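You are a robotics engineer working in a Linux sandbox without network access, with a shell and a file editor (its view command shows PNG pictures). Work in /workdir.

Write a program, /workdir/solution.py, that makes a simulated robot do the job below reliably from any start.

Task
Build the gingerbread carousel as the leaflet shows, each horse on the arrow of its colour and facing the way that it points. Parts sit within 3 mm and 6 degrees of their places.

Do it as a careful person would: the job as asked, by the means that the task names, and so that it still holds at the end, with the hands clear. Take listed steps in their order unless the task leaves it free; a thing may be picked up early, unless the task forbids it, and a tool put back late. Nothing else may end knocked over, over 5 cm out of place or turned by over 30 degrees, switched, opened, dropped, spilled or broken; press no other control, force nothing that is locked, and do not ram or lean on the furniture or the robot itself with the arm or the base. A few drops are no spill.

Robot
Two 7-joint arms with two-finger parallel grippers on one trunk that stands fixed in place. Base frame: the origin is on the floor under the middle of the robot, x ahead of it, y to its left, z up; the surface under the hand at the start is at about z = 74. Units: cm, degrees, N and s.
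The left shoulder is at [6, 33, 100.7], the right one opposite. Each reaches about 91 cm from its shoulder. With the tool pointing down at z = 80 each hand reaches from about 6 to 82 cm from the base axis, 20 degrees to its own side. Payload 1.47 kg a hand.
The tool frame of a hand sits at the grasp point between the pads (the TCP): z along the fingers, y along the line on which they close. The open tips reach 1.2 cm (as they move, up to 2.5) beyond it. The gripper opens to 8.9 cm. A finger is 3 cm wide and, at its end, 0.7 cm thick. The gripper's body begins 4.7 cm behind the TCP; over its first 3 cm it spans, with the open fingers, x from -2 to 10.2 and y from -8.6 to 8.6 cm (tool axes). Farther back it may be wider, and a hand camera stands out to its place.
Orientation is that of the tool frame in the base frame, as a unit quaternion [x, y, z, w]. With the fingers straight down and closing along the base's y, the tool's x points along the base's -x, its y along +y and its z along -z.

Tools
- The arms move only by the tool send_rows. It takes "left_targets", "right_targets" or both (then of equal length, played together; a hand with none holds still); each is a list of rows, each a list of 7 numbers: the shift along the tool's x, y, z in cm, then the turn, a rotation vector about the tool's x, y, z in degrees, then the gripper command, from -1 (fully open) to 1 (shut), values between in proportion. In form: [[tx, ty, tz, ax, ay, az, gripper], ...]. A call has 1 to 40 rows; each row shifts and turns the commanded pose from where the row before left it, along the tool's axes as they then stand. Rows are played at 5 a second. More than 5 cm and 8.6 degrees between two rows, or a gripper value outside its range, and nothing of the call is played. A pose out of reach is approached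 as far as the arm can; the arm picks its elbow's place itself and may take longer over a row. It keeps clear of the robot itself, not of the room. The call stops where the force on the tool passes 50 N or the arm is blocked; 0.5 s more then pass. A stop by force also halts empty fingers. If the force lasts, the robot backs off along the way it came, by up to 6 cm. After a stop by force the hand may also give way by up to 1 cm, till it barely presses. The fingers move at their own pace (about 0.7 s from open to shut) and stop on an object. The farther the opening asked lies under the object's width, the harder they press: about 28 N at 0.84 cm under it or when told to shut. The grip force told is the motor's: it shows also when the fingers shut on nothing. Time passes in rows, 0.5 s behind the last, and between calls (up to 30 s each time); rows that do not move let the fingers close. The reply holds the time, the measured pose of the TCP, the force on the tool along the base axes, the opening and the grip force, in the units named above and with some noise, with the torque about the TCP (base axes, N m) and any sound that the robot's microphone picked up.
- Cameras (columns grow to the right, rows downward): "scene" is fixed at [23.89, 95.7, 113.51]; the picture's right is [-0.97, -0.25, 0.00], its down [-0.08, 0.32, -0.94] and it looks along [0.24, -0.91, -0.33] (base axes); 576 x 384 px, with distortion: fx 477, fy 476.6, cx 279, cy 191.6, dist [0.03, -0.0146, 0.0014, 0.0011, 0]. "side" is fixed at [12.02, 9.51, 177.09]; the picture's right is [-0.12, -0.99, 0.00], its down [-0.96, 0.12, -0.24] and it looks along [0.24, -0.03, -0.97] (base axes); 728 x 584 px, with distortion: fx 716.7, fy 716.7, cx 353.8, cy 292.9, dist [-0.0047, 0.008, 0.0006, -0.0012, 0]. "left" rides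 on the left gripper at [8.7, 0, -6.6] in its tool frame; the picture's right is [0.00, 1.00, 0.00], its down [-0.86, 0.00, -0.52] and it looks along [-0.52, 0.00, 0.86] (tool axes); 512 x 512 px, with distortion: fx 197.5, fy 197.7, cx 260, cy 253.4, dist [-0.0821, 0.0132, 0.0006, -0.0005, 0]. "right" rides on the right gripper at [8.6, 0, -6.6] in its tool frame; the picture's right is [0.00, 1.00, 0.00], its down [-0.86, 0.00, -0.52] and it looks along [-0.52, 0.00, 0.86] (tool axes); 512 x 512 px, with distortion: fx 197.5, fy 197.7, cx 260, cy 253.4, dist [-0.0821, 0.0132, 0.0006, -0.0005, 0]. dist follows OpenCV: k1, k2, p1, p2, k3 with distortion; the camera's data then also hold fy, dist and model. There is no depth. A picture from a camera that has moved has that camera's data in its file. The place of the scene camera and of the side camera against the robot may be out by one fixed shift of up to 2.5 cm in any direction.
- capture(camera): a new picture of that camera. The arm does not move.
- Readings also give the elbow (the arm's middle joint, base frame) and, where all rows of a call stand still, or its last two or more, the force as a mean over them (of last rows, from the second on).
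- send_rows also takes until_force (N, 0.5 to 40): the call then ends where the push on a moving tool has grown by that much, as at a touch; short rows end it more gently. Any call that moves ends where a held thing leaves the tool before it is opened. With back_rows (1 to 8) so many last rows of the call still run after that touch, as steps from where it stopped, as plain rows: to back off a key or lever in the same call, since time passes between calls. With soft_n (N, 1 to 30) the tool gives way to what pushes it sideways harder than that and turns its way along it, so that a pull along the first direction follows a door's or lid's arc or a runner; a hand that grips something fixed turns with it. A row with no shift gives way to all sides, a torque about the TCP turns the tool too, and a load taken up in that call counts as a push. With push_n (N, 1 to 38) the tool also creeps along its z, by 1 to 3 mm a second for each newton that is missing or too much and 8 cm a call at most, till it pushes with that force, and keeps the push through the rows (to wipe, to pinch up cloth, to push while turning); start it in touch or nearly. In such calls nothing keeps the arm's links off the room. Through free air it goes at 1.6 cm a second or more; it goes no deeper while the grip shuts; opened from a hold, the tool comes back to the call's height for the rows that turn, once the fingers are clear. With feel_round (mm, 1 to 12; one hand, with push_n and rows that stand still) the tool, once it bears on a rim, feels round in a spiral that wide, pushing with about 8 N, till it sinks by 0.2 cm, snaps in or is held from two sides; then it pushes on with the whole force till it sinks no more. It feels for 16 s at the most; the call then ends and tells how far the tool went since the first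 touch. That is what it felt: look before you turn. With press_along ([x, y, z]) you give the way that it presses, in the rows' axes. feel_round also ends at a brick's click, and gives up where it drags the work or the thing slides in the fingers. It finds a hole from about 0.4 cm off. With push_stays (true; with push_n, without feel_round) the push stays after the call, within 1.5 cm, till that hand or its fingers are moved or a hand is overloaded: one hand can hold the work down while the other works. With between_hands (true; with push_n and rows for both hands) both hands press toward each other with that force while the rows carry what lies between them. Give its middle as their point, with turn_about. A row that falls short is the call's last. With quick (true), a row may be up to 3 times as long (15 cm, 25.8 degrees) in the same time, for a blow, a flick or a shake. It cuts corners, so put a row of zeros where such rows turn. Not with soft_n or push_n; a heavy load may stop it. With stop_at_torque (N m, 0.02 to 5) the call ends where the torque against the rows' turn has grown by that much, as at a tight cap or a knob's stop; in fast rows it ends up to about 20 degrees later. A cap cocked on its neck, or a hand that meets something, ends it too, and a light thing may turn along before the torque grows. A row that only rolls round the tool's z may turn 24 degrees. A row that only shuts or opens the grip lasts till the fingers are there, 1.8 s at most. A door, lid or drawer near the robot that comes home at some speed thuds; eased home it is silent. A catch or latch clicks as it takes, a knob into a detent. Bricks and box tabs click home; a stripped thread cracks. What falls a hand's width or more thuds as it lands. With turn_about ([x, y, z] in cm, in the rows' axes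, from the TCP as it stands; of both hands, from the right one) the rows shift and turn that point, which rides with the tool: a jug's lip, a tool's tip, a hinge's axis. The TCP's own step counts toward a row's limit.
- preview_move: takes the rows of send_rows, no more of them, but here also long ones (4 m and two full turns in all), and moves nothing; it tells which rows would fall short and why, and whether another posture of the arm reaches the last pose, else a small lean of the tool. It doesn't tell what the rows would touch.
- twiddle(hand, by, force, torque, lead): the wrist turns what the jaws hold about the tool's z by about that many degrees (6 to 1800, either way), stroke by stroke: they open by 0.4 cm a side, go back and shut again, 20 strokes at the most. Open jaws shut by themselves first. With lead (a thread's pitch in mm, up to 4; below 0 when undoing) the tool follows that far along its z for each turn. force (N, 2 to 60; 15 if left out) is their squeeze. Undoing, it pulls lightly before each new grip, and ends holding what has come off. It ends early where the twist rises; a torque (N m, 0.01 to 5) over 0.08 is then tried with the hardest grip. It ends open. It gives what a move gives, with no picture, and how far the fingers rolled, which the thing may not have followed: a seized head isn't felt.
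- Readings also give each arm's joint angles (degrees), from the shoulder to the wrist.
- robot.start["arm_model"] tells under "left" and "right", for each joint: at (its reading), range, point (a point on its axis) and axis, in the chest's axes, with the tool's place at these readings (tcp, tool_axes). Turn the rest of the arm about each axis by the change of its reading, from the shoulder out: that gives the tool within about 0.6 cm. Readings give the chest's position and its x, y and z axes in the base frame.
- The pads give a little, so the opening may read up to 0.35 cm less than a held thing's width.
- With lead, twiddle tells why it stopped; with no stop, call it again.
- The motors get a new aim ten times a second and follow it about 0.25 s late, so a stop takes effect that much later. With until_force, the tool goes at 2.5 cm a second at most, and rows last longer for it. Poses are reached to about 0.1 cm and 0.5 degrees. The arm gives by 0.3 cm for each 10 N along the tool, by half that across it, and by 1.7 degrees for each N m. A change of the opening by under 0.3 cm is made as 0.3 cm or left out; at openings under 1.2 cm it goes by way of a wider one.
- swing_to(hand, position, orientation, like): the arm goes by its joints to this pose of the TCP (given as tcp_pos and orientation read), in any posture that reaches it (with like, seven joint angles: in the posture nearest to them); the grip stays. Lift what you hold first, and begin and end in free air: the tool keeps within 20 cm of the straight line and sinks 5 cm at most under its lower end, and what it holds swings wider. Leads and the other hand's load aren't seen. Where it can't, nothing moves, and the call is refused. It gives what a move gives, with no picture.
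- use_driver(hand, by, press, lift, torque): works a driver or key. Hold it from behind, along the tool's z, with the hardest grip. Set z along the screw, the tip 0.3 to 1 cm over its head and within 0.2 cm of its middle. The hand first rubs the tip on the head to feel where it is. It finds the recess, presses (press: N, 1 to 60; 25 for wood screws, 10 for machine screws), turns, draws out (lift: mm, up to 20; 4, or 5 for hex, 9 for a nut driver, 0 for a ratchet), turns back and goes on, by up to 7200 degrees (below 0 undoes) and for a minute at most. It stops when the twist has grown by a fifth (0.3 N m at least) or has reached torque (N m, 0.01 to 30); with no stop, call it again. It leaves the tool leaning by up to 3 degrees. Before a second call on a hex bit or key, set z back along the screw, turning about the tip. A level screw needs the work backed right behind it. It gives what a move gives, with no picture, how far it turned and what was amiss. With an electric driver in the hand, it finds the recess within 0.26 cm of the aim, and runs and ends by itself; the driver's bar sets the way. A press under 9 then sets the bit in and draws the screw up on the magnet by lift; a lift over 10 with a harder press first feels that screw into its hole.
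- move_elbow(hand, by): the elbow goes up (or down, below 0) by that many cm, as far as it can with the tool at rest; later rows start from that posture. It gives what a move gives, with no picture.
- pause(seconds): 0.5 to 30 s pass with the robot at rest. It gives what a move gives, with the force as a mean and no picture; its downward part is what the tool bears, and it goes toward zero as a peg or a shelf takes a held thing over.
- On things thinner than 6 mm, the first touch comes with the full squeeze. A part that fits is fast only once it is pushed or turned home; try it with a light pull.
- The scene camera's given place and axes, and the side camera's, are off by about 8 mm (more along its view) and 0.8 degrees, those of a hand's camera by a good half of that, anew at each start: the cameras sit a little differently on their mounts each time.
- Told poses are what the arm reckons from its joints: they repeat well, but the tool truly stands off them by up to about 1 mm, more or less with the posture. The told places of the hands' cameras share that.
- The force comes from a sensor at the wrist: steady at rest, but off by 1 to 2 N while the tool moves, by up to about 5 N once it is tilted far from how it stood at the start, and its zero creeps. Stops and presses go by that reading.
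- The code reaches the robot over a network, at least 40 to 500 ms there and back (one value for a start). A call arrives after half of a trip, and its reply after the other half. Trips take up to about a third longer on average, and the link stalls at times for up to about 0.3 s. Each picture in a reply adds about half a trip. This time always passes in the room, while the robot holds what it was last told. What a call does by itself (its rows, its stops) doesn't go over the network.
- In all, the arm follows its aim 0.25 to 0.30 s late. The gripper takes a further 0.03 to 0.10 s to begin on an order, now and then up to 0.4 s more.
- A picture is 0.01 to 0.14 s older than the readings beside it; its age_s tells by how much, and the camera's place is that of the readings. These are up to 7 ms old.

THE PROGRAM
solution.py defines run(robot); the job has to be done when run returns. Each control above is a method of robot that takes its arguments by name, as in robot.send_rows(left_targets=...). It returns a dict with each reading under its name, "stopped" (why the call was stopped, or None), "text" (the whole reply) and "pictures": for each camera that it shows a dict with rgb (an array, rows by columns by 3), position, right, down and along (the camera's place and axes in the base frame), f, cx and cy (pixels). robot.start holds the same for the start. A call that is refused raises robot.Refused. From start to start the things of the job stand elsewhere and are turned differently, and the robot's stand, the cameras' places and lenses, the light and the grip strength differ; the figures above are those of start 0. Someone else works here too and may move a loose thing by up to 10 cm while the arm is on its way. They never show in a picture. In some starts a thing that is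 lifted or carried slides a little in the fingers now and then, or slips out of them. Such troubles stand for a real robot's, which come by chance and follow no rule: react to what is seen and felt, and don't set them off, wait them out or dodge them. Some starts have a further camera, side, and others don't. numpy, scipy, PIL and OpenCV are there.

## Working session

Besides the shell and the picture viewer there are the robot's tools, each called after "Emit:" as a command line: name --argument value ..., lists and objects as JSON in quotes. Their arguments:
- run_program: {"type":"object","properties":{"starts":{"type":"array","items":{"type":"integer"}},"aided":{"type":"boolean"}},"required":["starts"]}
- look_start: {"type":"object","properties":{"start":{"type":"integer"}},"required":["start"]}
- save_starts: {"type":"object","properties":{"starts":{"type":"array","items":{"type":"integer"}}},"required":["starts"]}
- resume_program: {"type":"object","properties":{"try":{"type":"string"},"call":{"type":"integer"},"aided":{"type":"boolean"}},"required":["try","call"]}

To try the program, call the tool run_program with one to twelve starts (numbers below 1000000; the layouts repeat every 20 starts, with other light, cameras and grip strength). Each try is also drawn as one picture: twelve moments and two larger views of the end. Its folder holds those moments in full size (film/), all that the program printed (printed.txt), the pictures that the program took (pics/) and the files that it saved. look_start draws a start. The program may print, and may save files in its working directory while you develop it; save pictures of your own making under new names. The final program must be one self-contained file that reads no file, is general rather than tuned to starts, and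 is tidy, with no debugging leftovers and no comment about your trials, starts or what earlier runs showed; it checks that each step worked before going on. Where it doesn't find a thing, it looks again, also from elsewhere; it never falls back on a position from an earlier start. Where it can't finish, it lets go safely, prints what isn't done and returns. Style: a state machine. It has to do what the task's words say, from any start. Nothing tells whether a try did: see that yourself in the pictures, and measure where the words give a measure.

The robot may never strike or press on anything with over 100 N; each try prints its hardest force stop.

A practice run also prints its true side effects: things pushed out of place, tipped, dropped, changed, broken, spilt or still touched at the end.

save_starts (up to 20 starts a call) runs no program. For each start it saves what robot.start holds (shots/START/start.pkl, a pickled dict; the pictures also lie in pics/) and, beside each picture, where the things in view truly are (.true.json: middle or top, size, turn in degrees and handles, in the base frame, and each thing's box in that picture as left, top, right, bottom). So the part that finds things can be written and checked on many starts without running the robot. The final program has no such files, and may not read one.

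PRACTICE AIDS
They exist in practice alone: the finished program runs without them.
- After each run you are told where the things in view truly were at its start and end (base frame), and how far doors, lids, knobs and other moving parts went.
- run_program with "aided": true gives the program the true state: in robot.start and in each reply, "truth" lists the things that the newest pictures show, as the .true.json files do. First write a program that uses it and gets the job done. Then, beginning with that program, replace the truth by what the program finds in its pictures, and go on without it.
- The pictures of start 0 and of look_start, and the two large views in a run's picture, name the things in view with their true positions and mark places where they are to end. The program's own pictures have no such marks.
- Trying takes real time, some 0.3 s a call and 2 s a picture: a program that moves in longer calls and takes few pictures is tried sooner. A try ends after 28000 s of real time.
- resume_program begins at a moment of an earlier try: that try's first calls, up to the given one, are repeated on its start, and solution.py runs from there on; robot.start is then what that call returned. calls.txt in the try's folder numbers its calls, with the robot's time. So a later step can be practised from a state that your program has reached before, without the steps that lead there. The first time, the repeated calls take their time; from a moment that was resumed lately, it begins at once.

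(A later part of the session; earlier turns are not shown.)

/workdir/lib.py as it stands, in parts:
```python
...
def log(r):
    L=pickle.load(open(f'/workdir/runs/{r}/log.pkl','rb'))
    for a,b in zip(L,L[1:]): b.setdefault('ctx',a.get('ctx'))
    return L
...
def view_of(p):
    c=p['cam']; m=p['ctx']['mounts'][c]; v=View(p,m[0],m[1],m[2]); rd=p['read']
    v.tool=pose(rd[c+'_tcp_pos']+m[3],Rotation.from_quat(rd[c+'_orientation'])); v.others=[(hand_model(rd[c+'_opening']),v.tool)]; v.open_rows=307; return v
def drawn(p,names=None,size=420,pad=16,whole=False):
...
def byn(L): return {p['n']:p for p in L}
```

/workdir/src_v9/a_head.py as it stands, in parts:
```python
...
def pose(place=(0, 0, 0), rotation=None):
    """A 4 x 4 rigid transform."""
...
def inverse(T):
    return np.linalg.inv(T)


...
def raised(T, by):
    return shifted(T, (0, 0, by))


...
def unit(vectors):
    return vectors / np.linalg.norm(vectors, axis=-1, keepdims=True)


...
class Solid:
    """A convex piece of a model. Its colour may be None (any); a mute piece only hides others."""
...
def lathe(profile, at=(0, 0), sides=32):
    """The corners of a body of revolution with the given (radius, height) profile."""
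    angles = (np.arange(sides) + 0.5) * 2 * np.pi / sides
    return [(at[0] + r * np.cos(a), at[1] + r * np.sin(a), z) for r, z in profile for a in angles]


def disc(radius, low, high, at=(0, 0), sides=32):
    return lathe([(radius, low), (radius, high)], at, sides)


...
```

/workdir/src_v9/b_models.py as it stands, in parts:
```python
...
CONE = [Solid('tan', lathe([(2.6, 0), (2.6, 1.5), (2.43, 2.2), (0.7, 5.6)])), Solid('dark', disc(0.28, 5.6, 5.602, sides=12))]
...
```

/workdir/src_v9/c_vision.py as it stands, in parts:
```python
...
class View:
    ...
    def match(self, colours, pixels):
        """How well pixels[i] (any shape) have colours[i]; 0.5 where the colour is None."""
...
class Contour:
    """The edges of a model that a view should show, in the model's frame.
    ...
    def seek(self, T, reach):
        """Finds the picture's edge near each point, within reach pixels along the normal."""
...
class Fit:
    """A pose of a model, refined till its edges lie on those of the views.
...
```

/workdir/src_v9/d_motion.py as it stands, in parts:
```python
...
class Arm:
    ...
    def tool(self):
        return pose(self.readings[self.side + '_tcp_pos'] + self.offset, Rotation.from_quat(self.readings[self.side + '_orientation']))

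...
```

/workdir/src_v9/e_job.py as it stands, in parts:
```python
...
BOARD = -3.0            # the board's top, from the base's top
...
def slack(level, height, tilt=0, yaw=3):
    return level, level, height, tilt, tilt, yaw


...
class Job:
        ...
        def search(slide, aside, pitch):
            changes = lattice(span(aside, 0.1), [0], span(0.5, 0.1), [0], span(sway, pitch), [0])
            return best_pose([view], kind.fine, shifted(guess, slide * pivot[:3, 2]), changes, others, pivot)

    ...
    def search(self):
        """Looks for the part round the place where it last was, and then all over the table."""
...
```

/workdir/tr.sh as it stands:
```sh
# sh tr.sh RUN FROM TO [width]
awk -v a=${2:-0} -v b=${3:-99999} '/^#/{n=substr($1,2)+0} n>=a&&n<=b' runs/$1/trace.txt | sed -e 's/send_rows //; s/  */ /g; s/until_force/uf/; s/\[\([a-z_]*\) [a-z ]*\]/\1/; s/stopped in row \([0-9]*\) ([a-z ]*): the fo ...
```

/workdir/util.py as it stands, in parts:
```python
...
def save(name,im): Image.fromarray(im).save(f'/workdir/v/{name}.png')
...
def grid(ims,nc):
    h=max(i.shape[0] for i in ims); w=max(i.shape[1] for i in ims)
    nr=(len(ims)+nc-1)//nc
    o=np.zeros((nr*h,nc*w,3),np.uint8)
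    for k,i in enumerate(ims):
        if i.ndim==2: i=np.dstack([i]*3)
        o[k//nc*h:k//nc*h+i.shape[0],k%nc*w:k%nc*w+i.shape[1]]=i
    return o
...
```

```bash
cd /workdir && cat > t.py <<'E'
from lib import *
ims=[]
for run_,ns in (('032_start35',range(395,427)),):
    B=byn(log(run_))
    for n in ns:
        if n in B: ims.append(drawn(B[n],whole=n>409,size=400,names=('cone',) if n<=409 else (),pad=40))
print(len(ims))
save('a',grid(ims,3))
E
python t.py; cat util.py | head -40
```

```text
9
import pickle, json, numpy as np, cv2
from PIL import Image
def load(s): return pickle.load(open(f'/workdir/shots/{s}/start.pkl','rb'))
def truth(s):
    return json.load(open(f'/workdir/shots/{s}/pics/000_scene.true.json'))['things']
def save(name,im): Image.fromarray(im).save(f'/workdir/v/{name}.png')
def up(im,k,interp=cv2.INTER_CUBIC): return cv2.resize(im,None,fx=k,fy=k,interpolation=interp)
def grid(ims,nc):
    h=max(i.shape[0] for i in ims); w=max(i.shape[1] for i in ims)
    nr=(len(ims)+nc-1)//nc
    o=np.zeros((nr*h,nc*w,3),np.uint8)
    for k,i in enumerate(ims):
        if i.ndim==2: i=np.dstack([i]*3)
        o[k//nc*h:k//nc*h+i.shape[0],k%nc*w:k%nc*w+i.shape[1]]=i
    return o
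def K(p): return np.array([[p['f'],0,p['cx']],[0,p['fy'],p['cy']],[0,0,1]])
def ray(p,uv):
    n=cv2.undistortPointsIter(np.array(uv,float).reshape(-1,1,2),K(p),np.array(p['dist'],float),None,None,(3,50,1e-9)).reshape(-1,2)
    R=np.array([p['right'],p['down'],p['along']])
    d=np.c_[n,np.ones(len(n))]@R
    return d/np.linalg.norm(d,axis=1,keepdims=True)
def onz(p,uv,z):
    d=ray(p,uv); o=np.array(p['position'])
    return o+d*((z-o[2])/d[:,2:3])
def tri(obs):
    A=np.zeros((3,3));b=np.zeros(3)
    for p,uv in obs:
        d=ray(p,uv)[0]; M=np.eye(3)-np.outer(d,d); A+=M; b+=M@np.array(p['position'])
    return np.linalg.solve(A,b)
np.set_printoptions(precision=2,suppress=True,linewidth=200)
from scipy.spatial.transform import Rotation as Rot
def proj(p,P):
    R=np.array([p['right'],p['down'],p['along']]); c=(np.asarray(P,float)-p['position'])@R.T
    x=c[...,0]/c[...,2]; y=c[...,1]/c[...,2]; r=x*x+y*y; k1,k2,p1,p2,k3=p['dist']
    g=1+r*(k1+r*(k2+r*k3))
    return np.stack([p['f']*(x*g+2*p1*x*y+p2*(r+2*x*x))+p['cx'],p['fy']*(y*g+p1*(r+2*y*y)+2*p2*x*y)+p['cy']],-1)
def rect(p,o,ex,ey,w,h,res):
    u=(np.arange(int(w/res))-int(w/res)//2)*res; v=(np.arange(int(h/res))-int(h/res)//2)*res
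    P=np.array(o)+u[None,:,None]*np.array(ex)-v[:,None,None]*np.array(ey)
    uv=proj(p,P).astype(np.float32)
```

View /workdir/v/a.png

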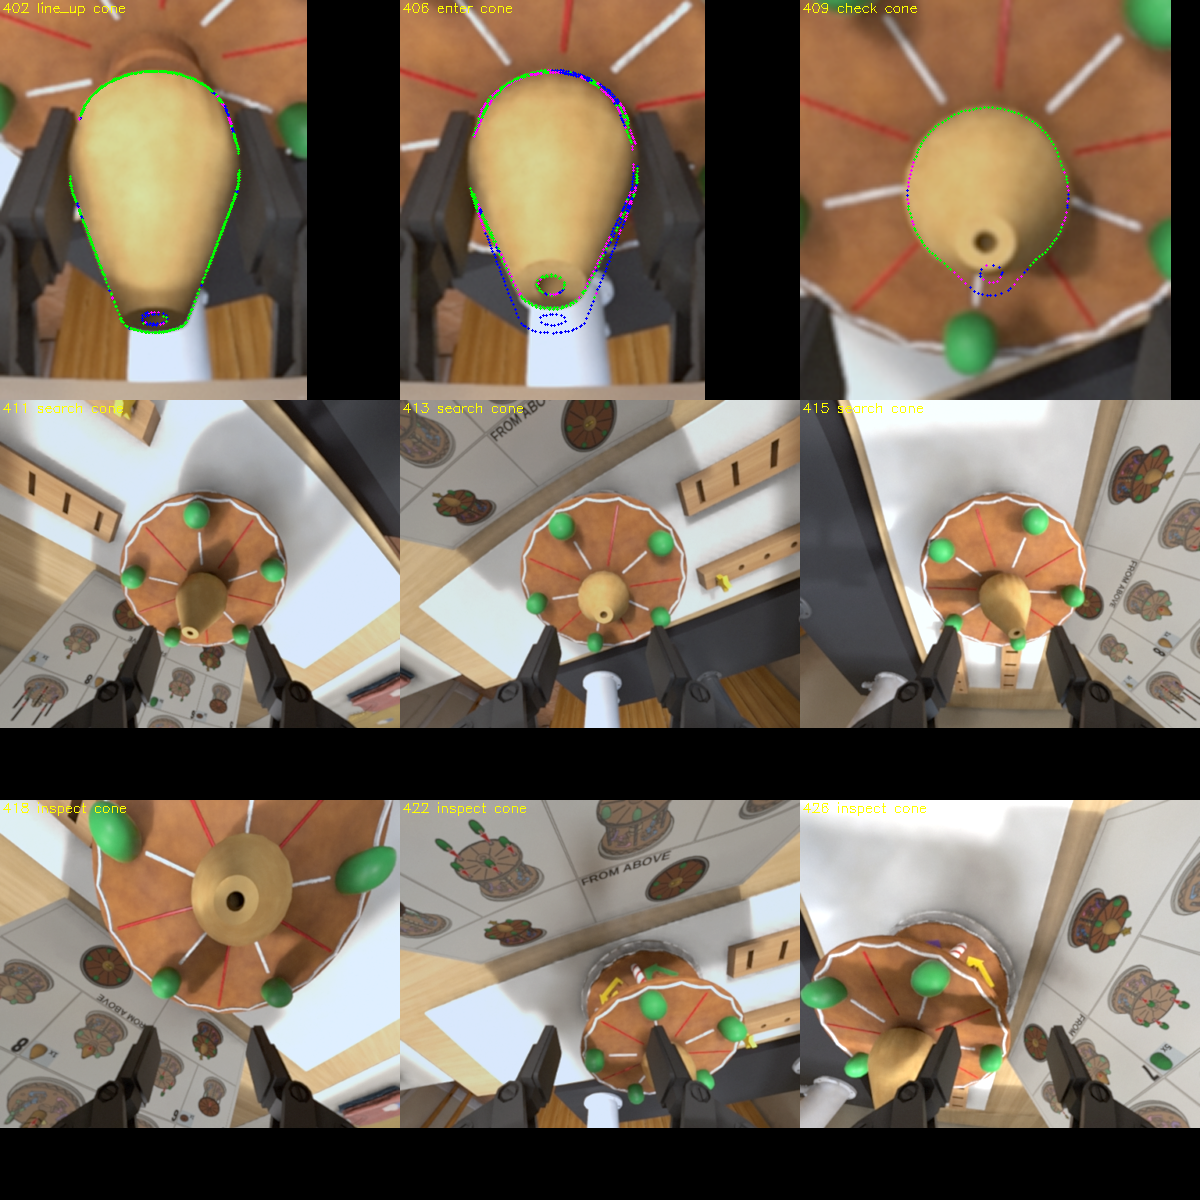

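```bash
cd /workdir && cat > t.py <<'E'
from lib import *
import glob
rows=[]
for d in sorted(glob.glob('runs/03[12]_*')):
    L=log(d[5:]); A=[p for p in L if p['tag']=='approach cone'][:2]; U=[p for p in L if p['tag']=='line_up cone'][0]; E=[p for p in L if p['tag']=='enter cone'][0]; C=[p for p in L if p['tag']=='check cone'][0]
    v0,v1,vu=map(view_of,(*A,U)); T=A[1]['fits'][-1]['pose']; R=v1.tool[:3,:3]
    f0=Fit([v0],CONE,T,slack(.5,.02)); f1=Fit([v1],CONE,T,slack(.5,.02))
    g0=U['ctx']['before']['d']['grasp']; g1=U['ctx']['grasp']; g2=E['ctx']['grasp']
    fu=Fit([vu],CONE,vu.tool@g0,(.3,.3,.3,.3,.3,1))
    gu=inverse(vu.tool)@fu.pose
    seat=U['ctx']; S=E['ctx']['before']['d']['seat']; ve=view_of(E)
    m=(ve.tool@g1)[:3,3]-S[:3,3]
    tilt=np.degrees(np.arctan2(g2[0,2],-g2[2,2]))
    # roof as seen in the three pictures, along the tool's x
    ro=[f['pose'] for f in U['fits'] if f['name']=='roof'][-1]; rc=[f['pose'] for f in C['fits'] if f['name']=='roof'][-1]; cc=[f['pose'] for f in C['fits'] if f['name']=='cone'][-1]
    Q=ve.tool[:3,:3]
    row=np.r_[((f0.pose-T)[:3,3]@R)[:2],((f1.pose-T)[:3,3]@R)[:2],g0[0,3],g1[0,3],gu[:3,3]-g0[:3,3],(m@Q)[0],((rc-ro)[:3,3]@Q)[0],((cc-rc)[:3,3]@Q)[:2],tilt]
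    rows.append(row); print(d[-2:],A[0]['cam'][0],' '.join(f'{x:5.2f}' for x in row))
print('mean',' '.join(f'{x:5.2f}' for x in np.mean(rows,0)))
print('      over x,y    obl x,y     g0x   g1x   free dx dy dz    miss  roofdx  seated x,y tilt')
E
python t.py
```

```text
26 l  0.01 -0.01 -0.01  0.00  0.01 -0.01 -0.03  0.06  0.01  0.03 -0.00  0.00 -0.01  0.43
27 l  0.01 -0.02 -0.01  0.01  0.01 -0.04 -0.13  0.03  0.11 -0.03  0.00  0.03 -0.04  0.73
28 l  0.00 -0.04 -0.00  0.01 -0.01 -0.06 -0.04 -0.02 -0.08  0.04  0.00 -0.05  0.01  7.10
29 l -0.02  0.00  0.00 -0.00 -0.01  0.01  0.04  0.01 -0.07 -0.03  0.00 -0.09 -0.05  5.25
30 l  0.01 -0.02 -0.01  0.00  0.02 -0.05 -0.09  0.03  0.00 -0.01  0.01  0.00  0.02  0.41
31 l  0.00  0.00 -0.00 -0.00  0.06  0.04 -0.03  0.02  0.02 -0.03 -0.01 -0.01 -0.00  0.36
32 l  0.03 -0.02 -0.01  0.01  0.00 -0.03 -0.05  0.04  0.03 -0.02  0.01 -0.00  0.01  1.78
33 l -0.00  0.03  0.00 -0.00  0.01 -0.03 -0.05 -0.01 -0.03  0.04  0.00 -0.12 -0.05  9.31
34 l  0.01 -0.05 -0.01  0.01 -0.05 -0.07 -0.02 -0.02 -0.03 -0.01  0.00  0.01  0.03  0.05
35 l -0.01 -0.08 -0.00  0.01  0.01 -0.07 -0.14 -0.03  0.08  0.08  0.01 -0.18 -0.08 14.98
36 l  0.01  0.00 -0.01 -0.00  0.00 -0.04 -0.08 -0.03  0.08 -0.02  0.01 -0.08 -0.01  1.39
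37 l -0.02  0.01  0.00 -0.00  0.00 -0.01 -0.01  0.04 -0.02 -0.01  0.00 -0.00  0.09  1.17
38 l  0.01 -0.01 -0.01  0.00 -0.01 -0.09 -0.09  0.00  0.02  0.07 -0.03 -0.06  0.09 10.09
39 r  0.00 -0.04  0.01  0.01  0.04 -0.08 -0.15 -0.04 -0.02 -0.00  0.02  0.04  0.02  0.50
40 l  0.01  0.02 -0.01 -0.01  0.03 -0.02 -0.06  0.01  0.00  0.00  0.01 -0.04 -0.02  1.16
41 l -0.00 -0.01 -0.00  0.00 -0.05 -0.06 -0.01  0.00 -0.04  0.00  0.01  0.04  0.07  0.05
mean  0.00 -0.01 -0.00  0.00  0.00 -0.04 -0.06  0.01  0.00  0.01  0.00 -0.03  0.00  3.42
      over x,y    obl x,y     g0x   g1x   free dx dy dz    miss  roofdx  seated x,y tilt
```

```bash
cd /workdir && cat > t2.py <<'E'
import re,glob,numpy as np
np.set_printoptions(precision=3,suppress=True,linewidth=200)
fin=[];cor=[];last=[];its=[]
for f in sorted(glob.glob('runs/03[12]_*/trace.txt')):
    seq=[]
    for l in open(f):
        m=re.match(r'#\d+ t\S+ \[enter (.*?)\] send_rows (\w+) (\d+) .*? e\((.*?)\) m\((.*?)\)',l)
        if m: seq.append((m[1],int(m[3]),np.array(m[4].split(),float),np.array(m[5].split(),float),'stopped' in l))
        elif l.startswith('== enter'):
            if len(seq)>2 and seq[-1][3][2]<-.5 and not any(s[4] for s in seq):
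                fin.append(np.r_[seq[-2][2][:2],seq[-1][2][:2],seq[-2][3][:2],seq[-1][3][:2]]); its.append(len(seq))
                for a,b in zip(seq[:-2],seq[1:-1]): cor.append(np.r_[a[2][:2],b[2][:2],a[3][:2],b[3][:2]])
            seq=[]
fin=np.array(fin);cor=np.array(cor); print(len(fin),np.bincount(its))
print('final: e before sd',fin[:,:2].std(0),'e after mean',fin[:,2:4].mean(0),'sd',fin[:,2:4].std(0),'de mean',(fin[:,2:4]-fin[:,:2]).mean(0),'sd',(fin[:,2:4]-fin[:,:2]).std(0),'m before',fin[:,4:6].std(0),'m after',fin[:,6:].std(0))
for k in (0,1):
    A=np.c_[cor[:,k],cor[:,4+k],np.ones(len(cor))]; c=np.linalg.lstsq(A,cor[:,6+k],rcond=None)[0]; print('corr: m_next = e,m,1',c,'res',(cor[:,6+k]-A@c).std(),'m sd',cor[:,4+k].std(),cor[:,6+k].std())
    A=np.c_[fin[:,k],fin[:,4+k],np.ones(len(fin))]; c=np.linalg.lstsq(A,fin[:,6+k],rcond=None)[0]; print('fin: m_next = e,m,1',c,'res',(fin[:,6+k]-A@c).std())
E
python t2.py; sh tr.sh 032_start38 430 438 175 | grep -v "^ fit"; sh tr.sh 031_start29 413 420 175 | grep -v "^ fit"
```

```text
292 [  0   0   0 197  58  10  27]
final: e before sd [0.044 0.042] e after mean [ 0.012 -0.003] sd [0.042 0.044] de mean [ 0.008 -0.002] sd [0.03  0.031] m before [0.031 0.029] m after [0.032 0.031]
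corr: m_next = e,m,1 [-0.32   0.048  0.003] res 0.04134054393963443 m sd 0.058897379677156594 0.04347357101546742
fin: m_next = e,m,1 [-0.175  0.618  0.007] res 0.02651498932751842
corr: m_next = e,m,1 [-0.114 -0.168 -0.   ] res 0.03695061434696993 m sd 0.05233680262344166 0.03929893598665913
fin: m_next = e,m,1 [-0.086  0.469 -0.001] res 0.027798886637420275
#431 t972.2 enter left 7 {'uf': 2.5} [43.31, 12.37, 91.64] e(-0.00 0.03 -0.07) m(-0.01 0.04 0.44) F[0.1, 0.6, 0.4] o5.0 g3.2 
#432 t973.7 enter left 3 {'uf': 2.5} [43.32, 12.36, 91.53] e(0.00 0.03 -0.04) m(0.00 0.01 0.32) F[-0.3, -0.1, 0.1] o5.0 g2.2 
#433 t977.7 enter left 15 {'uf': 2.5} [43.39, 12.35, 90.57] e(0.07 0.02 -0.08) m(0.07 0.00 -0.64) F[-0.5, -0.1, 0.8] o4.97 g1.4 
== enter cone -> enter n 434 cpu 1.0 miss [ 0.005 0.052 -0.549] grasp [-0.171 -0.01 2.369] tilt 10.2
#435 t981.6 enter left 7 [43.1, 12.73, 92.23] e(0.05 0.06 -0.08) m(-0.29 0.43 1.11) F[-0.2, 0.3, 0.6] o4.97 g0.7 
== enter cone -> release n 436 cpu 1.5 miss [0.064 0.219 1.119] grasp [-0.174 -0.031 2.369] tilt 9.8
#437 t985.0 release left 1 [43.1, 12.73, 92.22] e(0.05 0.06 -0.09) F[-0.3, 0.3, 0.6] o6.44 g0.1 
#438 t987.4 release left 7 [43.04, 12.74, 99.46] e(-0.01 0.07 -0.01) F[-0.2, 0.2, 0.3] o6.44 g0.1 
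== release cone -> check n 438 cpu 0.0 
== check cone -> choose n 439 cpu 1.2 
== choose cone -> approach n 439 cpu 0.0 star left -0 270 lean 0
#413 t886.1 enter left 4 {'uf': 2.5} [41.82, 1.81, 91.65] e(-0.05 0.06 0.04) m(-0.07 0.01 0.31) F[0.3, -0.1, 0.1] o5.01 g1.8 
#414 t887.4 enter left 2 {'uf': 2.5} [41.98, 1.76, 91.64] e(0.05 0.02 0.04) m(0.09 -0.04 0.30) F[0.2, -0.2, 0.2] o5.01 g2.4 
#415 t888.6 enter left 2 {'uf': 2.5} [41.85, 1.73, 91.64] e(-0.01 -0.04 0.04) m(-0.04 -0.07 0.30) F[0.5, -0.2, 0.1] o5.01 g1.8 
#416 t889.8 enter left 2 {'uf': 2.5} [41.93, 1.87, 91.63] e(0.04 0.04 0.02) m(0.04 0.07 0.29) F[0.3, -0.1, 0.0] o5.01 g2.3 
#417 t893.5 enter left 14 {'uf': 2.5} [41.92, 1.87, 90.74] e(0.03 0.04 0.02) m(0.03 0.07 -0.60) F[0.4, 0.1, -0.2] o4.96 g0.9 
== enter cone -> sink n 418 cpu 1.3 miss [-0.081 0.155 -0.724] grasp [-0.132 0.033 2.576] tilt 5.3
#419 t897.9 sink left 10 {'uf': 2.5} [41.9, 1.86, 89.91] e(0.01 0.03 0.02) m(-0.10 0.15 -1.55) F[0.3, -0.2, 0.4] o4.96 g1.4 
== sink cone -> release n 419 cpu 0.0 miss [-0.101 0.145 -1.554]
#420 t899.5 release left 1 [41.89, 1.86, 89.91] e(-0.00 0.03 0.02) F[0.3, -0.1, 0.1] o6.52 g0.1 
```

```bash
cd /workdir && cat > t.py <<'E'
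from lib import *
import glob,re,collections
G=collections.defaultdict(list)
for d in sorted(glob.glob('runs/03[12]_*')):
    L=log(d[5:]); T=open(d+'/trace.txt').read().split('\n')
    stops={int(l.split()[0][1:]):float(re.search(r'm\(\S+ \S+ (\S+)\)',l)[1]) for l in T if l.startswith('#') and '[enter' in l and 'stopped' in l}
    for i,U in enumerate(L):
        if not U['tag'].startswith('line_up') or not L[i+1]['tag'].startswith('enter'): continue
        E=L[i+1]; name=U['tag'][8:]; g0=U['ctx']['before']['d']['grasp']; g1=U['ctx']['grasp']; g2=E['ctx']['grasp']
        if abs(g1[2,3]-g0[2,3])>.25: continue
        ve=view_of(E); S=E['ctx']['before']['d']['seat']; Q=ve.tool[:3,:3]
        m0=((ve.tool@g0)[:3,3]-S[:3,3])@Q; m2=((ve.tool@g2)[:3,3]-S[:3,3])@Q
        tilt=np.degrees(np.arctan2(g2[0,2],-g2[2,2])-np.arctan2(g1[0,2],-g1[2,2]))
        key=name.split()[-1]+(' head' if g0[0,0]>0 else ' tail' if 'horse' in name else '')*('horse' in name)
        st=[v for n,v in stops.items() if U['n']<n<E['n'] and -.45<v<.1]
        G[key].append(np.r_[g0[0,3],(g1-g0)[:3,3],m0[:2],m2[:2],tilt,len(st)>0])
        if st or abs(tilt)>2.5: print(d[-2:],U['cam'][0],name,key,' '.join(f'{x:5.2f}' for x in G[key][-1]),st)
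print('g0x, g1-g0 xyz, miss by g0 xy, miss by g2 xy, tilt, stop')
for k,v in G.items(): print(f'{k:11}',len(v),' '.join(f'{a:5.2f}±{b:.2f}' for a,b in zip(np.mean(v,0),np.std(v,0))))
E
python t.py
```

```text
28 r pink horse horse tail -0.01  0.02  0.02 -0.02 -0.10 -0.06 -0.09 -0.05 -0.13  1.00 [-0.33]
28 r stick stick  0.07 -0.07 -0.06 -0.06  0.09  0.08  0.01  0.06  0.18  1.00 [-0.09]
28 l cone cone -0.01 -0.05 -0.02 -0.07  0.09 -0.01 -0.04 -0.02  7.37  0.00 []
29 l cone cone -0.01  0.02  0.02 -0.05 -0.05 -0.08 -0.17 -0.05  5.49  0.00 []
31 l yellow horse horse tail -0.01  0.01  0.03 -0.02 -0.04  0.00 -0.02  0.01 -0.26  1.00 [-0.3]
32 r purple horse horse head -0.00 -0.03 -0.08  0.02  0.02  0.11  0.01  0.02 -0.11  1.00 [-0.2, -0.23]
33 l yellow horse horse tail -0.04 -0.01 -0.02  0.00  0.03 -0.04  0.33 -0.02 -4.16  0.00 []
33 r purple horse horse head  0.01 -0.02  0.02  0.02  0.05 -0.07  0.04  0.03  0.02  1.00 [-0.23]
33 l stick stick  0.05 -0.00 -0.01  0.05 -0.00 -0.00 -0.06 -0.03  0.38  1.00 [-0.26]
33 l cone cone  0.01 -0.04 -0.01 -0.03  0.09 -0.03 -0.04 -0.02  9.26  0.00 []
35 l cone cone  0.01 -0.08 -0.03  0.04  0.17 -0.00 -0.11 -0.03 14.52  0.00 []
36 l stick stick  0.02 -0.04 -0.02 -0.00  0.07  0.02  0.04 -0.00  0.09  1.00 [-0.14]
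36 r stick stick  0.05 -0.03  0.03  0.00  0.04  0.02 -0.03  0.03  0.19  1.00 [-0.12]
37 r purple horse horse head  0.01  0.00 -0.04  0.01 -0.06 -0.00 -0.04 -0.01 -0.36  1.00 [-0.29, -0.29]
37 r stick stick  0.04 -0.02  0.01 -0.07  0.03 -0.09  0.02 -0.05  0.03  1.00 [-0.25]
38 r pink horse horse tail -0.04 -0.06 -0.02 -0.02 -0.02 -0.10 -0.05 -0.05 -0.16  1.00 [-0.35]
38 l stick stick -0.01 -0.04 -0.03  0.10  0.09 -0.01  0.02 -0.03  0.41  1.00 [-0.29]
38 l cone cone -0.01 -0.07 -0.00  0.01  0.14 -0.03 -0.02 -0.04  9.78  0.00 []
41 r pink horse horse tail -0.04  0.04 -0.01  0.00 -0.02 -0.06  0.02 -0.04  0.01  1.00 [-0.33]
41 r stick stick  0.02 -0.00  0.03 -0.00  0.02 -0.02  0.01  0.03  0.05  1.00 [-0.2]
g0x, g1-g0 xyz, miss by g0 xy, miss by g2 xy, tilt, stop
horse tail  36  0.00±0.04  0.02±0.03  0.00±0.02  0.00±0.02 -0.04±0.05 -0.01±0.04 -0.00±0.07 -0.01±0.02 -0.35±0.66  0.11±0.31
horse head  44 -0.00±0.03 -0.02±0.02 -0.01±0.03  0.01±0.01  0.03±0.04  0.00±0.05  0.02±0.03  0.00±0.02 -0.09±0.22  0.07±0.25
column      16  0.01±0.03  0.02±0.03  0.00±0.03  0.01±0.03 -0.03±0.06 -0.00±0.03 -0.02±0.03  0.01±0.03  0.12±0.22  0.00±0.00
stick       79  0.00±0.05  0.01±0.04 -0.00±0.03 -0.01±0.04 -0.01±0.05  0.00±0.05 -0.00±0.03 -0.00±0.03  0.04±0.21  0.09±0.28
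roof        14  0.00±0.03  0.02±0.02  0.01±0.03 -0.01±0.02 -0.03±0.04 -0.03±0.04 -0.01±0.03 -0.02±0.04 -0.02±0.03  0.00±0.00
gumdrop     80 -0.00±0.03 -0.02±0.03  0.01±0.03 -0.00±0.02  0.02±0.04 -0.01±0.04  0.00±0.04  0.00±0.04 -0.04±0.05  0.00±0.00
cone        16  0.00±0.03 -0.04±0.03  0.01±0.03 -0.01±0.03  0.05±0.06 -0.01±0.05 -0.05±0.05 -0.00±0.04  3.28±4.41  0.00±0.00
star        15 -0.01±0.04 -0.00±0.03  0.01±0.03  0.01±0.02 -0.00±0.05 -0.02±0.04  0.01±0.04 -0.02±0.03 -0.04±0.10  0.00±0.00
```

```bash
cd /workdir && sh tr.sh 032_start32 78 96 175 | grep -v "^ fit"; sh tr.sh 032_start37 84 101 175 | grep -v "^ fit"; sh tr.sh 032_start33 56 62 175 | grep -v "^ fit"
```

```text
#78 t173.8 enter right 7 {'uf': 2.5} [41.45, 14.09, 84.64] e(-0.00 0.00 0.03) m(0.02 -0.03 0.53) F[-0.1, -0.3, -0.6] o0.89 g3.8 
#79 t175.1 enter right 3 {'uf': 2.5} [41.48, 14.11, 84.47] e(0.03 0.03 0.08) m(0.04 0.04 0.36) F[-0.2, 0.0, -0.4] o0.89 g3.1 
#80 t177.6 enter right 15 {'uf': 2.5} [41.47, 14.1, 83.91] e(0.02 0.02 0.48) m(0.03 0.03 -0.20) F[-0.5, -0.4, -0.4] o0.89 g3.2 STOP10 
#81 t179.1 enter right 8 {'uf': 2.5} [41.46, 14.11, 83.88] e(0.01 0.03 0.45) m(0.02 0.02 -0.23) F[-0.2, -0.1, -0.3] o0.89 g3.5 STOP4 
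== enter purple horse -> enter n 82 cpu 1.2 miss [-0.011 0.009 -0.244] grasp [-0.002 -0.094 5.687] tilt 0.5
#83 t182.0 enter right 5 [41.51, 14.17, 85.33] e(0.04 -0.07 0.01) m(0.04 0.07 1.21) F[-0.2, -0.2, -0.4] o0.89 g3.3 
#84 t183.4 enter right 4 {'uf': 2.5} [41.46, 14.25, 84.7] e(-0.01 0.01 0.08) m(-0.01 0.15 0.58) F[-0.2, -0.2, -0.6] o0.89 g4.5 
#85 t184.8 enter right 4 {'uf': 2.5} [41.51, 14.21, 84.4] e(0.03 -0.02 0.05) m(0.04 0.11 0.28) F[-0.3, -0.4, -0.7] o0.89 g3.5 
#86 t186.7 enter right 14 {'uf': 2.5} [41.48, 14.22, 84.14] e(-0.00 -0.01 0.67) m(0.01 0.12 0.02) F[-0.2, -0.5, 0.4] o0.89 g3.6 STOP6 
#87 t188.1 enter right 11 {'uf': 2.5} [41.47, 14.23, 84.11] e(-0.01 -0.00 0.64) m(-0.00 0.13 -0.01) F[-0.4, -0.6, 0.4] o0.89 g3.1 STOP4 
== enter purple horse -> enter n 88 cpu 1.1 miss [ 0.012 0.164 -0.015] grasp [-0.028 -0.052 5.689] tilt 0.7
#89 t190.9 enter right 5 [41.36, 14.1, 85.3] e(0.01 0.02 -0.02) m(-0.10 0.03 1.17) F[-0.3, -0.3, -0.6] o0.89 g3.3 
#90 t192.4 enter right 4 {'uf': 2.5} [41.37, 14.08, 84.59] e(0.02 -0.00 -0.03) m(-0.13 -0.00 0.47) F[-0.1, -0.4, -0.6] o0.89 g3.8 
#91 t193.6 enter right 3 {'uf': 2.5} [41.38, 14.07, 84.48] e(0.04 -0.02 0.02) m(-0.12 -0.01 0.36) F[-0.1, -0.3, -0.6] o0.89 g3.4 
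#92 t197.2 enter right 15 {'uf': 2.5} [41.35, 14.06, 83.43] e(0.01 -0.03 -0.07) m(-0.15 -0.02 -0.69) F[-0.1, -0.2, -0.6] o0.89 g3.4 
== enter purple horse -> sink n 93 cpu 1.1 miss [-0.121 -0.031 -0.688] grasp [-0.053 -0.068 5.681] tilt 1.0
#94 t201.1 sink right 10 {'uf': 2.5} [41.33, 14.05, 82.59] e(-0.01 -0.04 -0.05) m(-0.14 -0.04 -1.53) F[0.0, 0.0, -0.7] o0.89 g3.8 
== sink purple horse -> release n 94 cpu 0.0 miss [-0.141 -0.041 -1.528]
#95 t202.2 release right 1 [41.33, 14.05, 82.59] e(-0.01 -0.04 -0.05) F[-0.1, -0.4, -0.5] o2.04 g0.1 
#96 t203.8 release right 5 [41.33, 14.06, 86.83] e(-0.01 -0.03 -0.07) F[-0.2, -0.3, -0.6] o2.04 g0.0 
== release purple horse -> check n 96 cpu 0.0 
== check purple horse -> choose n 97 cpu 1.1 
== choose purple horse -> approach n 97 cpu 0.0 pink horse right 1 90 lean 0
#84 t185.4 enter right 2 {'uf': 2.5} [41.3, 9.84, 84.32] e(-0.03 -0.00 0.00) m(-0.10 0.02 0.34) F[0.2, -0.2, -0.3] o0.88 g3.5 
#85 t186.4 enter right 2 {'uf': 2.5} [41.49, 9.79, 84.3] e(0.07 -0.03 0.02) m(0.09 -0.03 0.32) F[0.2, -0.4, -0.3] o0.88 g3.3 
#86 t189.1 enter right 15 {'uf': 2.5} [41.46, 9.77, 83.69] e(0.04 -0.05 0.33) m(0.06 -0.05 -0.29) F[0.1, -0.5, -0.2] o0.88 g3.1 STOP11 
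#87 t190.6 enter right 6 {'uf': 2.5} [41.47, 9.77, 83.69] e(0.05 -0.05 0.33) m(0.07 -0.05 -0.29) F[0.2, -0.3, -0.3] o0.88 g3.7 STOP4 
== enter purple horse -> enter n 88 cpu 0.9 miss [ 0.036 -0.003 -0.282] grasp [ 0.034 -0.007 5.596] tilt 0.6
#89 t193.4 enter right 5 [41.46, 9.97, 85.18] e(0.05 0.06 0.01) m(0.03 0.20 1.21) F[0.3, -0.4, -0.3] o0.88 g3.5 
#90 t194.8 enter right 4 {'uf': 2.5} [41.36, 9.97, 84.47] e(-0.05 0.06 -0.00) m(-0.07 0.20 0.50) F[0.3, -0.5, -0.2] o0.88 g3.6 
#91 t196.0 enter right 3 {'uf': 2.5} [41.47, 9.9, 84.33] e(-0.01 0.03 0.06) m(0.03 0.12 0.36) F[0.4, -0.4, -0.2] o0.88 g3.0 
#92 t198.6 enter right 15 {'uf': 2.5} [41.49, 9.89, 83.76] e(0.01 0.02 0.44) m(0.05 0.11 -0.21) F[0.2, -0.6, -0.1] o0.88 g3.3 STOP10 
#93 t200.0 enter right 8 {'uf': 2.5} [41.48, 9.89, 83.74] e(0.00 0.02 0.42) m(0.04 0.11 -0.23) F[0.0, -0.5, 0.0] o0.88 g3.4 STOP4 
== enter purple horse -> enter n 94 cpu 1.3 miss [ 0.033 0.035 -0.26 ] grasp [ 0.062 -0.082 5.624] tilt 1.1
#95 t203.1 enter right 5 [41.27, 9.82, 85.18] e(-0.02 0.04 -0.02) m(-0.18 -0.03 1.18) F[0.4, -0.4, -0.3] o0.88 g3.2 
#96 t204.6 enter right 4 {'uf': 2.5} [41.3, 9.87, 84.48] e(0.01 0.09 -0.02) m(-0.10 0.08 0.48) F[0.4, -0.4, -0.3] o0.88 g3.7 
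#97 t205.8 enter right 3 {'uf': 2.5} [41.22, 9.7, 84.36] e(-0.04 -0.02 0.04) m(-0.18 -0.09 0.36) F[0.2, -0.3, -0.2] o0.88 g3.1 
#98 t206.8 enter right 2 {'uf': 2.5} [41.28, 9.84, 84.27] e(-0.01 0.05 0.01) m(-0.12 0.05 0.27) F[0.4, -0.4, -0.4] o0.88 g3.6 
#99 t210.3 enter right 14 {'uf': 2.5} [41.31, 9.83, 83.35] e(0.02 0.04 -0.04) m(-0.09 0.04 -0.65) F[0.7, -2.0, -0.2] o0.88 g3.7 
== enter purple horse -> sink n 100 cpu 1.2 miss [-0.064 -0.03 -0.648] grasp [ 0.058 -0.145 5.621] tilt 1.7
#101 t214.5 sink right 11 {'uf': 2.5} [41.31, 9.77, 82.44] e(0.02 -0.02 -0.05) m(-0.06 -0.09 -1.56) F[0.6, -0.9, 0.3] o0.88 g3.5 
== sink purple horse -> release n 101 cpu 0.0 miss [-0.066 -0.079 -1.559]
#57 t132.1 enter left 7 {'uf': 2.5} [48.32, 15.49, 84.46] e(0.00 -0.02 -0.04) m(0.02 0.01 0.46) F[-0.1, 0.1, 0.2] o0.88 g1.8 
#58 t133.3 enter left 3 {'uf': 2.5} [48.33, 15.5, 84.27] e(0.03 -0.00 -0.07) m(0.03 0.02 0.27) F[0.1, 0.1, 0.1] o0.88 g2.4 
#59 t136.7 enter left 14 {'uf': 2.5} [48.37, 15.5, 83.39] e(0.07 -0.00 -0.07) m(0.07 0.02 -0.61) F[-0.1, 0.0, -0.1] o0.88 g2.3 
== enter yellow horse -> sink n 60 cpu 0.8 miss [ 0.216 -0.255 -0.519] grasp [0.256 0.022 5.529] tilt 4.1
#61 t140.5 sink left 12 {'uf': 2.5} [48.31, 15.45, 82.49] e(0.01 -0.05 0.06) m(0.16 -0.30 -1.42) F[-0.2, -0.2, -0.2] o0.88 g2.3 
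== sink yellow horse -> release n 61 cpu 0.0 miss [ 0.156 -0.305 -1.419]
#62 t141.5 release left 1 [48.33, 15.43, 82.36] e(0.03 -0.07 -0.07) F[0.0, 0.0, 0.1] o1.96 g0.0 
```

```bash
cd /workdir && cat > t.py <<'E'
from lib import *
import glob
data=[]
for d in sorted(glob.glob('runs/03[12]_*')):
    L=log(d[5:]); A=[p for p in L if p['tag']=='approach cone'][:2]; U=[p for p in L if p['tag']=='line_up cone'][0]
    v0,v1,vu=map(view_of,(*A,U)); T=A[1]['fits'][-1]['pose']; g0=U['ctx']['before']['d']['grasp']
    bz=U['ctx']['base'][2,3]+BOARD; dz=bz-T[2,3]
    for k,(v,P) in enumerate(((v0,T),(v1,T),(vu,vu.tool@g0))):
        c=Contour(v,CONE,P); c.seek(P,2.5); ok=(c.weight>.4)&(c.colours=='tan')
        K=np.array([[v.focal[0],0,v.middle[0]],[0,v.focal[1],v.middle[1]],[0,0,1]])
        n=cv2.undistortPointsIter(c.found[ok].reshape(-1,1,2),K,np.array(v.distortion,float),None,None,(3,50,1e-9)).reshape(-1,2)
        W=inverse(raised(P,dz))@v.pose; rays=unit(np.c_[n,np.ones(len(n))]@W[:3,:3].T); eye=W[:3,3]
        t0=np.sum((c.points[ok]-eye)*rays,1); pts=eye+(t0[:,None]+np.linspace(-2,2,81))[...,None]*rays[:,None]
        data.append((k,np.hypot(pts[...,0],pts[...,1]),pts[...,2],c.points[ok]))
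    print(round(dz,2),end=' ')
kind=np.concatenate([np.full(len(d[1]),d[0]) for d in data]); r=np.vstack([d[1] for d in data]); z=np.vstack([d[2] for d in data]); P=np.vstack([d[3] for d in data])
def dist(prof):
    prof=np.vstack([(0,prof[0][1]),prof,(0,prof[-1][1])]); D=-9
    for a,b in zip(prof,prof[1:]):
        n=unit(np.array([b[1]-a[1],a[0]-b[0]])); D=np.maximum(D,(r-a[0])*n[0]+(z-a[1])*n[1])
    return D.min(1)
def rep(prof):
    e=dist(np.array(prof)); print(np.round(prof,2).tolist())
    for k in range(3): print(k,[f'{h:.1f}: {np.median(e[(kind==k)&(abs(P[:,2]-h)<.5)]):.3f}/{np.sum((kind==k)&(abs(P[:,2]-h)<.5))}' for h in (0,.8,1.6,2.4,3.2,4,4.8,5.6) if np.sum((kind==k)&(abs(P[:,2]-h)<.5))>20])
print(); rep([(2.6,0),(2.6,1.5),(2.43,2.2),(.7,5.6)])
mk=lambda x:np.array([(x[0],0),(x[1],x[6]),(x[2],x[3]),(x[4],x[5])])
x0=np.array([2.6,2.6,2.43,2.2,.7,5.6,1.5])
s=least_squares(lambda x:np.r_[dist(mk(x)),.3*(x-x0)],x0,loss='soft_l1',f_scale=.04); rep(mk(s.x))
E
python t.py
```

```text
-0.01 -0.05 0.01 0.06 -0.02 0.0 -0.04 0.0 0.01 0.04 -0.01 0.05 -0.0 0.01 0.0 0.02 
[[2.6, 0.0], [2.6, 1.5], [2.43, 2.2], [0.7, 5.6]]
0 ['0.0: 0.004/429', '0.8: 0.033/34', '1.6: 0.008/557', '2.4: -0.004/302']
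1 ['0.0: 0.000/884', '0.8: 0.037/124', '1.6: 0.028/370', '2.4: 0.010/377', '3.2: 0.005/150', '4.0: -0.005/142', '4.8: -0.010/136', '5.6: -0.005/239']
2 ['0.0: -0.013/1174', '0.8: 0.031/181', '1.6: 0.006/203', '2.4: 0.014/344', '3.2: 0.017/336', '4.0: 0.014/338', '4.8: 0.011/339', '5.6: 0.014/462']
[[2.6, 0.0], [2.63, 1.42], [2.45, 2.18], [0.7, 5.62]]
0 ['0.0: 0.004/429', '0.8: 0.011/34', '1.6: -0.008/557', '2.4: -0.013/302']
1 ['0.0: 0.001/884', '0.8: 0.018/124', '1.6: 0.012/370', '2.4: 0.002/377', '3.2: -0.001/150', '4.0: -0.011/142', '4.8: -0.016/136', '5.6: -0.013/239']
2 ['0.0: -0.013/1174', '0.8: 0.014/181', '1.6: -0.011/203', '2.4: 0.005/344', '3.2: 0.010/336', '4.0: 0.007/338', '4.8: 0.006/339', '5.6: 0.005/462']
```

```bash
cd /workdir && cat > t.py <<'E'
from lib import *
import glob
D=[]
for d in sorted(glob.glob('runs/03[12]_*')):
    L=log(d[5:]); A=[p for p in L if p['tag']=='approach cone'][:2]; U=[p for p in L if p['tag']=='line_up cone'][0]; C=[p for p in L if p['tag']=='check cone'][-1]
    D.append((*map(view_of,(*A,U,C)),A[1]['fits'][-1]['pose'],U['ctx']['before']['d']['grasp'],C['fits'][-1]['guess'],d[-2:]))
for prof,hole in (([(2.6,0),(2.6,1.5),(2.43,2.2),(.7,5.6)],.28),([(2.58,0),(2.63,1.42),(2.45,2.18),(.71,5.62)],.28),([(2.5,0),(2.62,.12),(2.62,1.45),(2.45,2.18),(.71,5.62)],.28),([(2.5,0),(2.62,.12),(2.62,1.45),(2.45,2.18),(.71,5.62)],.33),([(2.5,0),(2.62,.12),(2.62,1.45),(2.45,2.18),(.71,5.62)],0)):
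    M=[Solid('tan',lathe(prof))]+([Solid('dark',disc(hole,prof[-1][1],prof[-1][1]+.002,sides=12))] if hole else []); R=[]
    for v0,v1,vu,vc,T,g0,S,n in D:
        pivot=vu.tool@pose((0,0,1.2)); f=Fit([vu],M,vu.tool@g0,(.05,.05,.04,.4,.5,1.5),(),pivot); g=inverse(vu.tool)@f.pose
        p=Fit([v0,v1],M,T,slack(.2,.06)); c=Fit([vc],M,S,slack(.1,.2,1,2))
        if n!='35': R.append(np.r_[(g-g0)[:3,3],f.change[4],f.support,(p.pose-T)[:3,3]@v1.tool[:3,:3],c.change[[0,2,4]]])
    print(np.mean(R,0),np.std(R,0)[:3])
E
python t.py
```

```text
[-0.04   0.009 -0.013 -0.137  0.869 -0.001  0.     0.001 -0.019  0.027  0.735] [0.031 0.026 0.03 ]
[-0.02   0.008  0.003 -0.049  0.867  0.015 -0.     0.011 -0.009  0.003  0.652] [0.031 0.028 0.029]
[ 0.018  0.01  -0.012 -0.127  0.871  0.004 -0.     0.021 -0.024 -0.003  0.756] [0.03  0.029 0.03 ]
[ 0.023  0.01  -0.016 -0.172  0.85   0.015 -0.001  0.     0.026  0.117  0.828] [0.029 0.029 0.03 ]
[ 0.002  0.011 -0.004 -0.316  0.888  0.003 -0.     0.022 -0.028 -0.008  0.736] [0.024 0.029 0.029]
```

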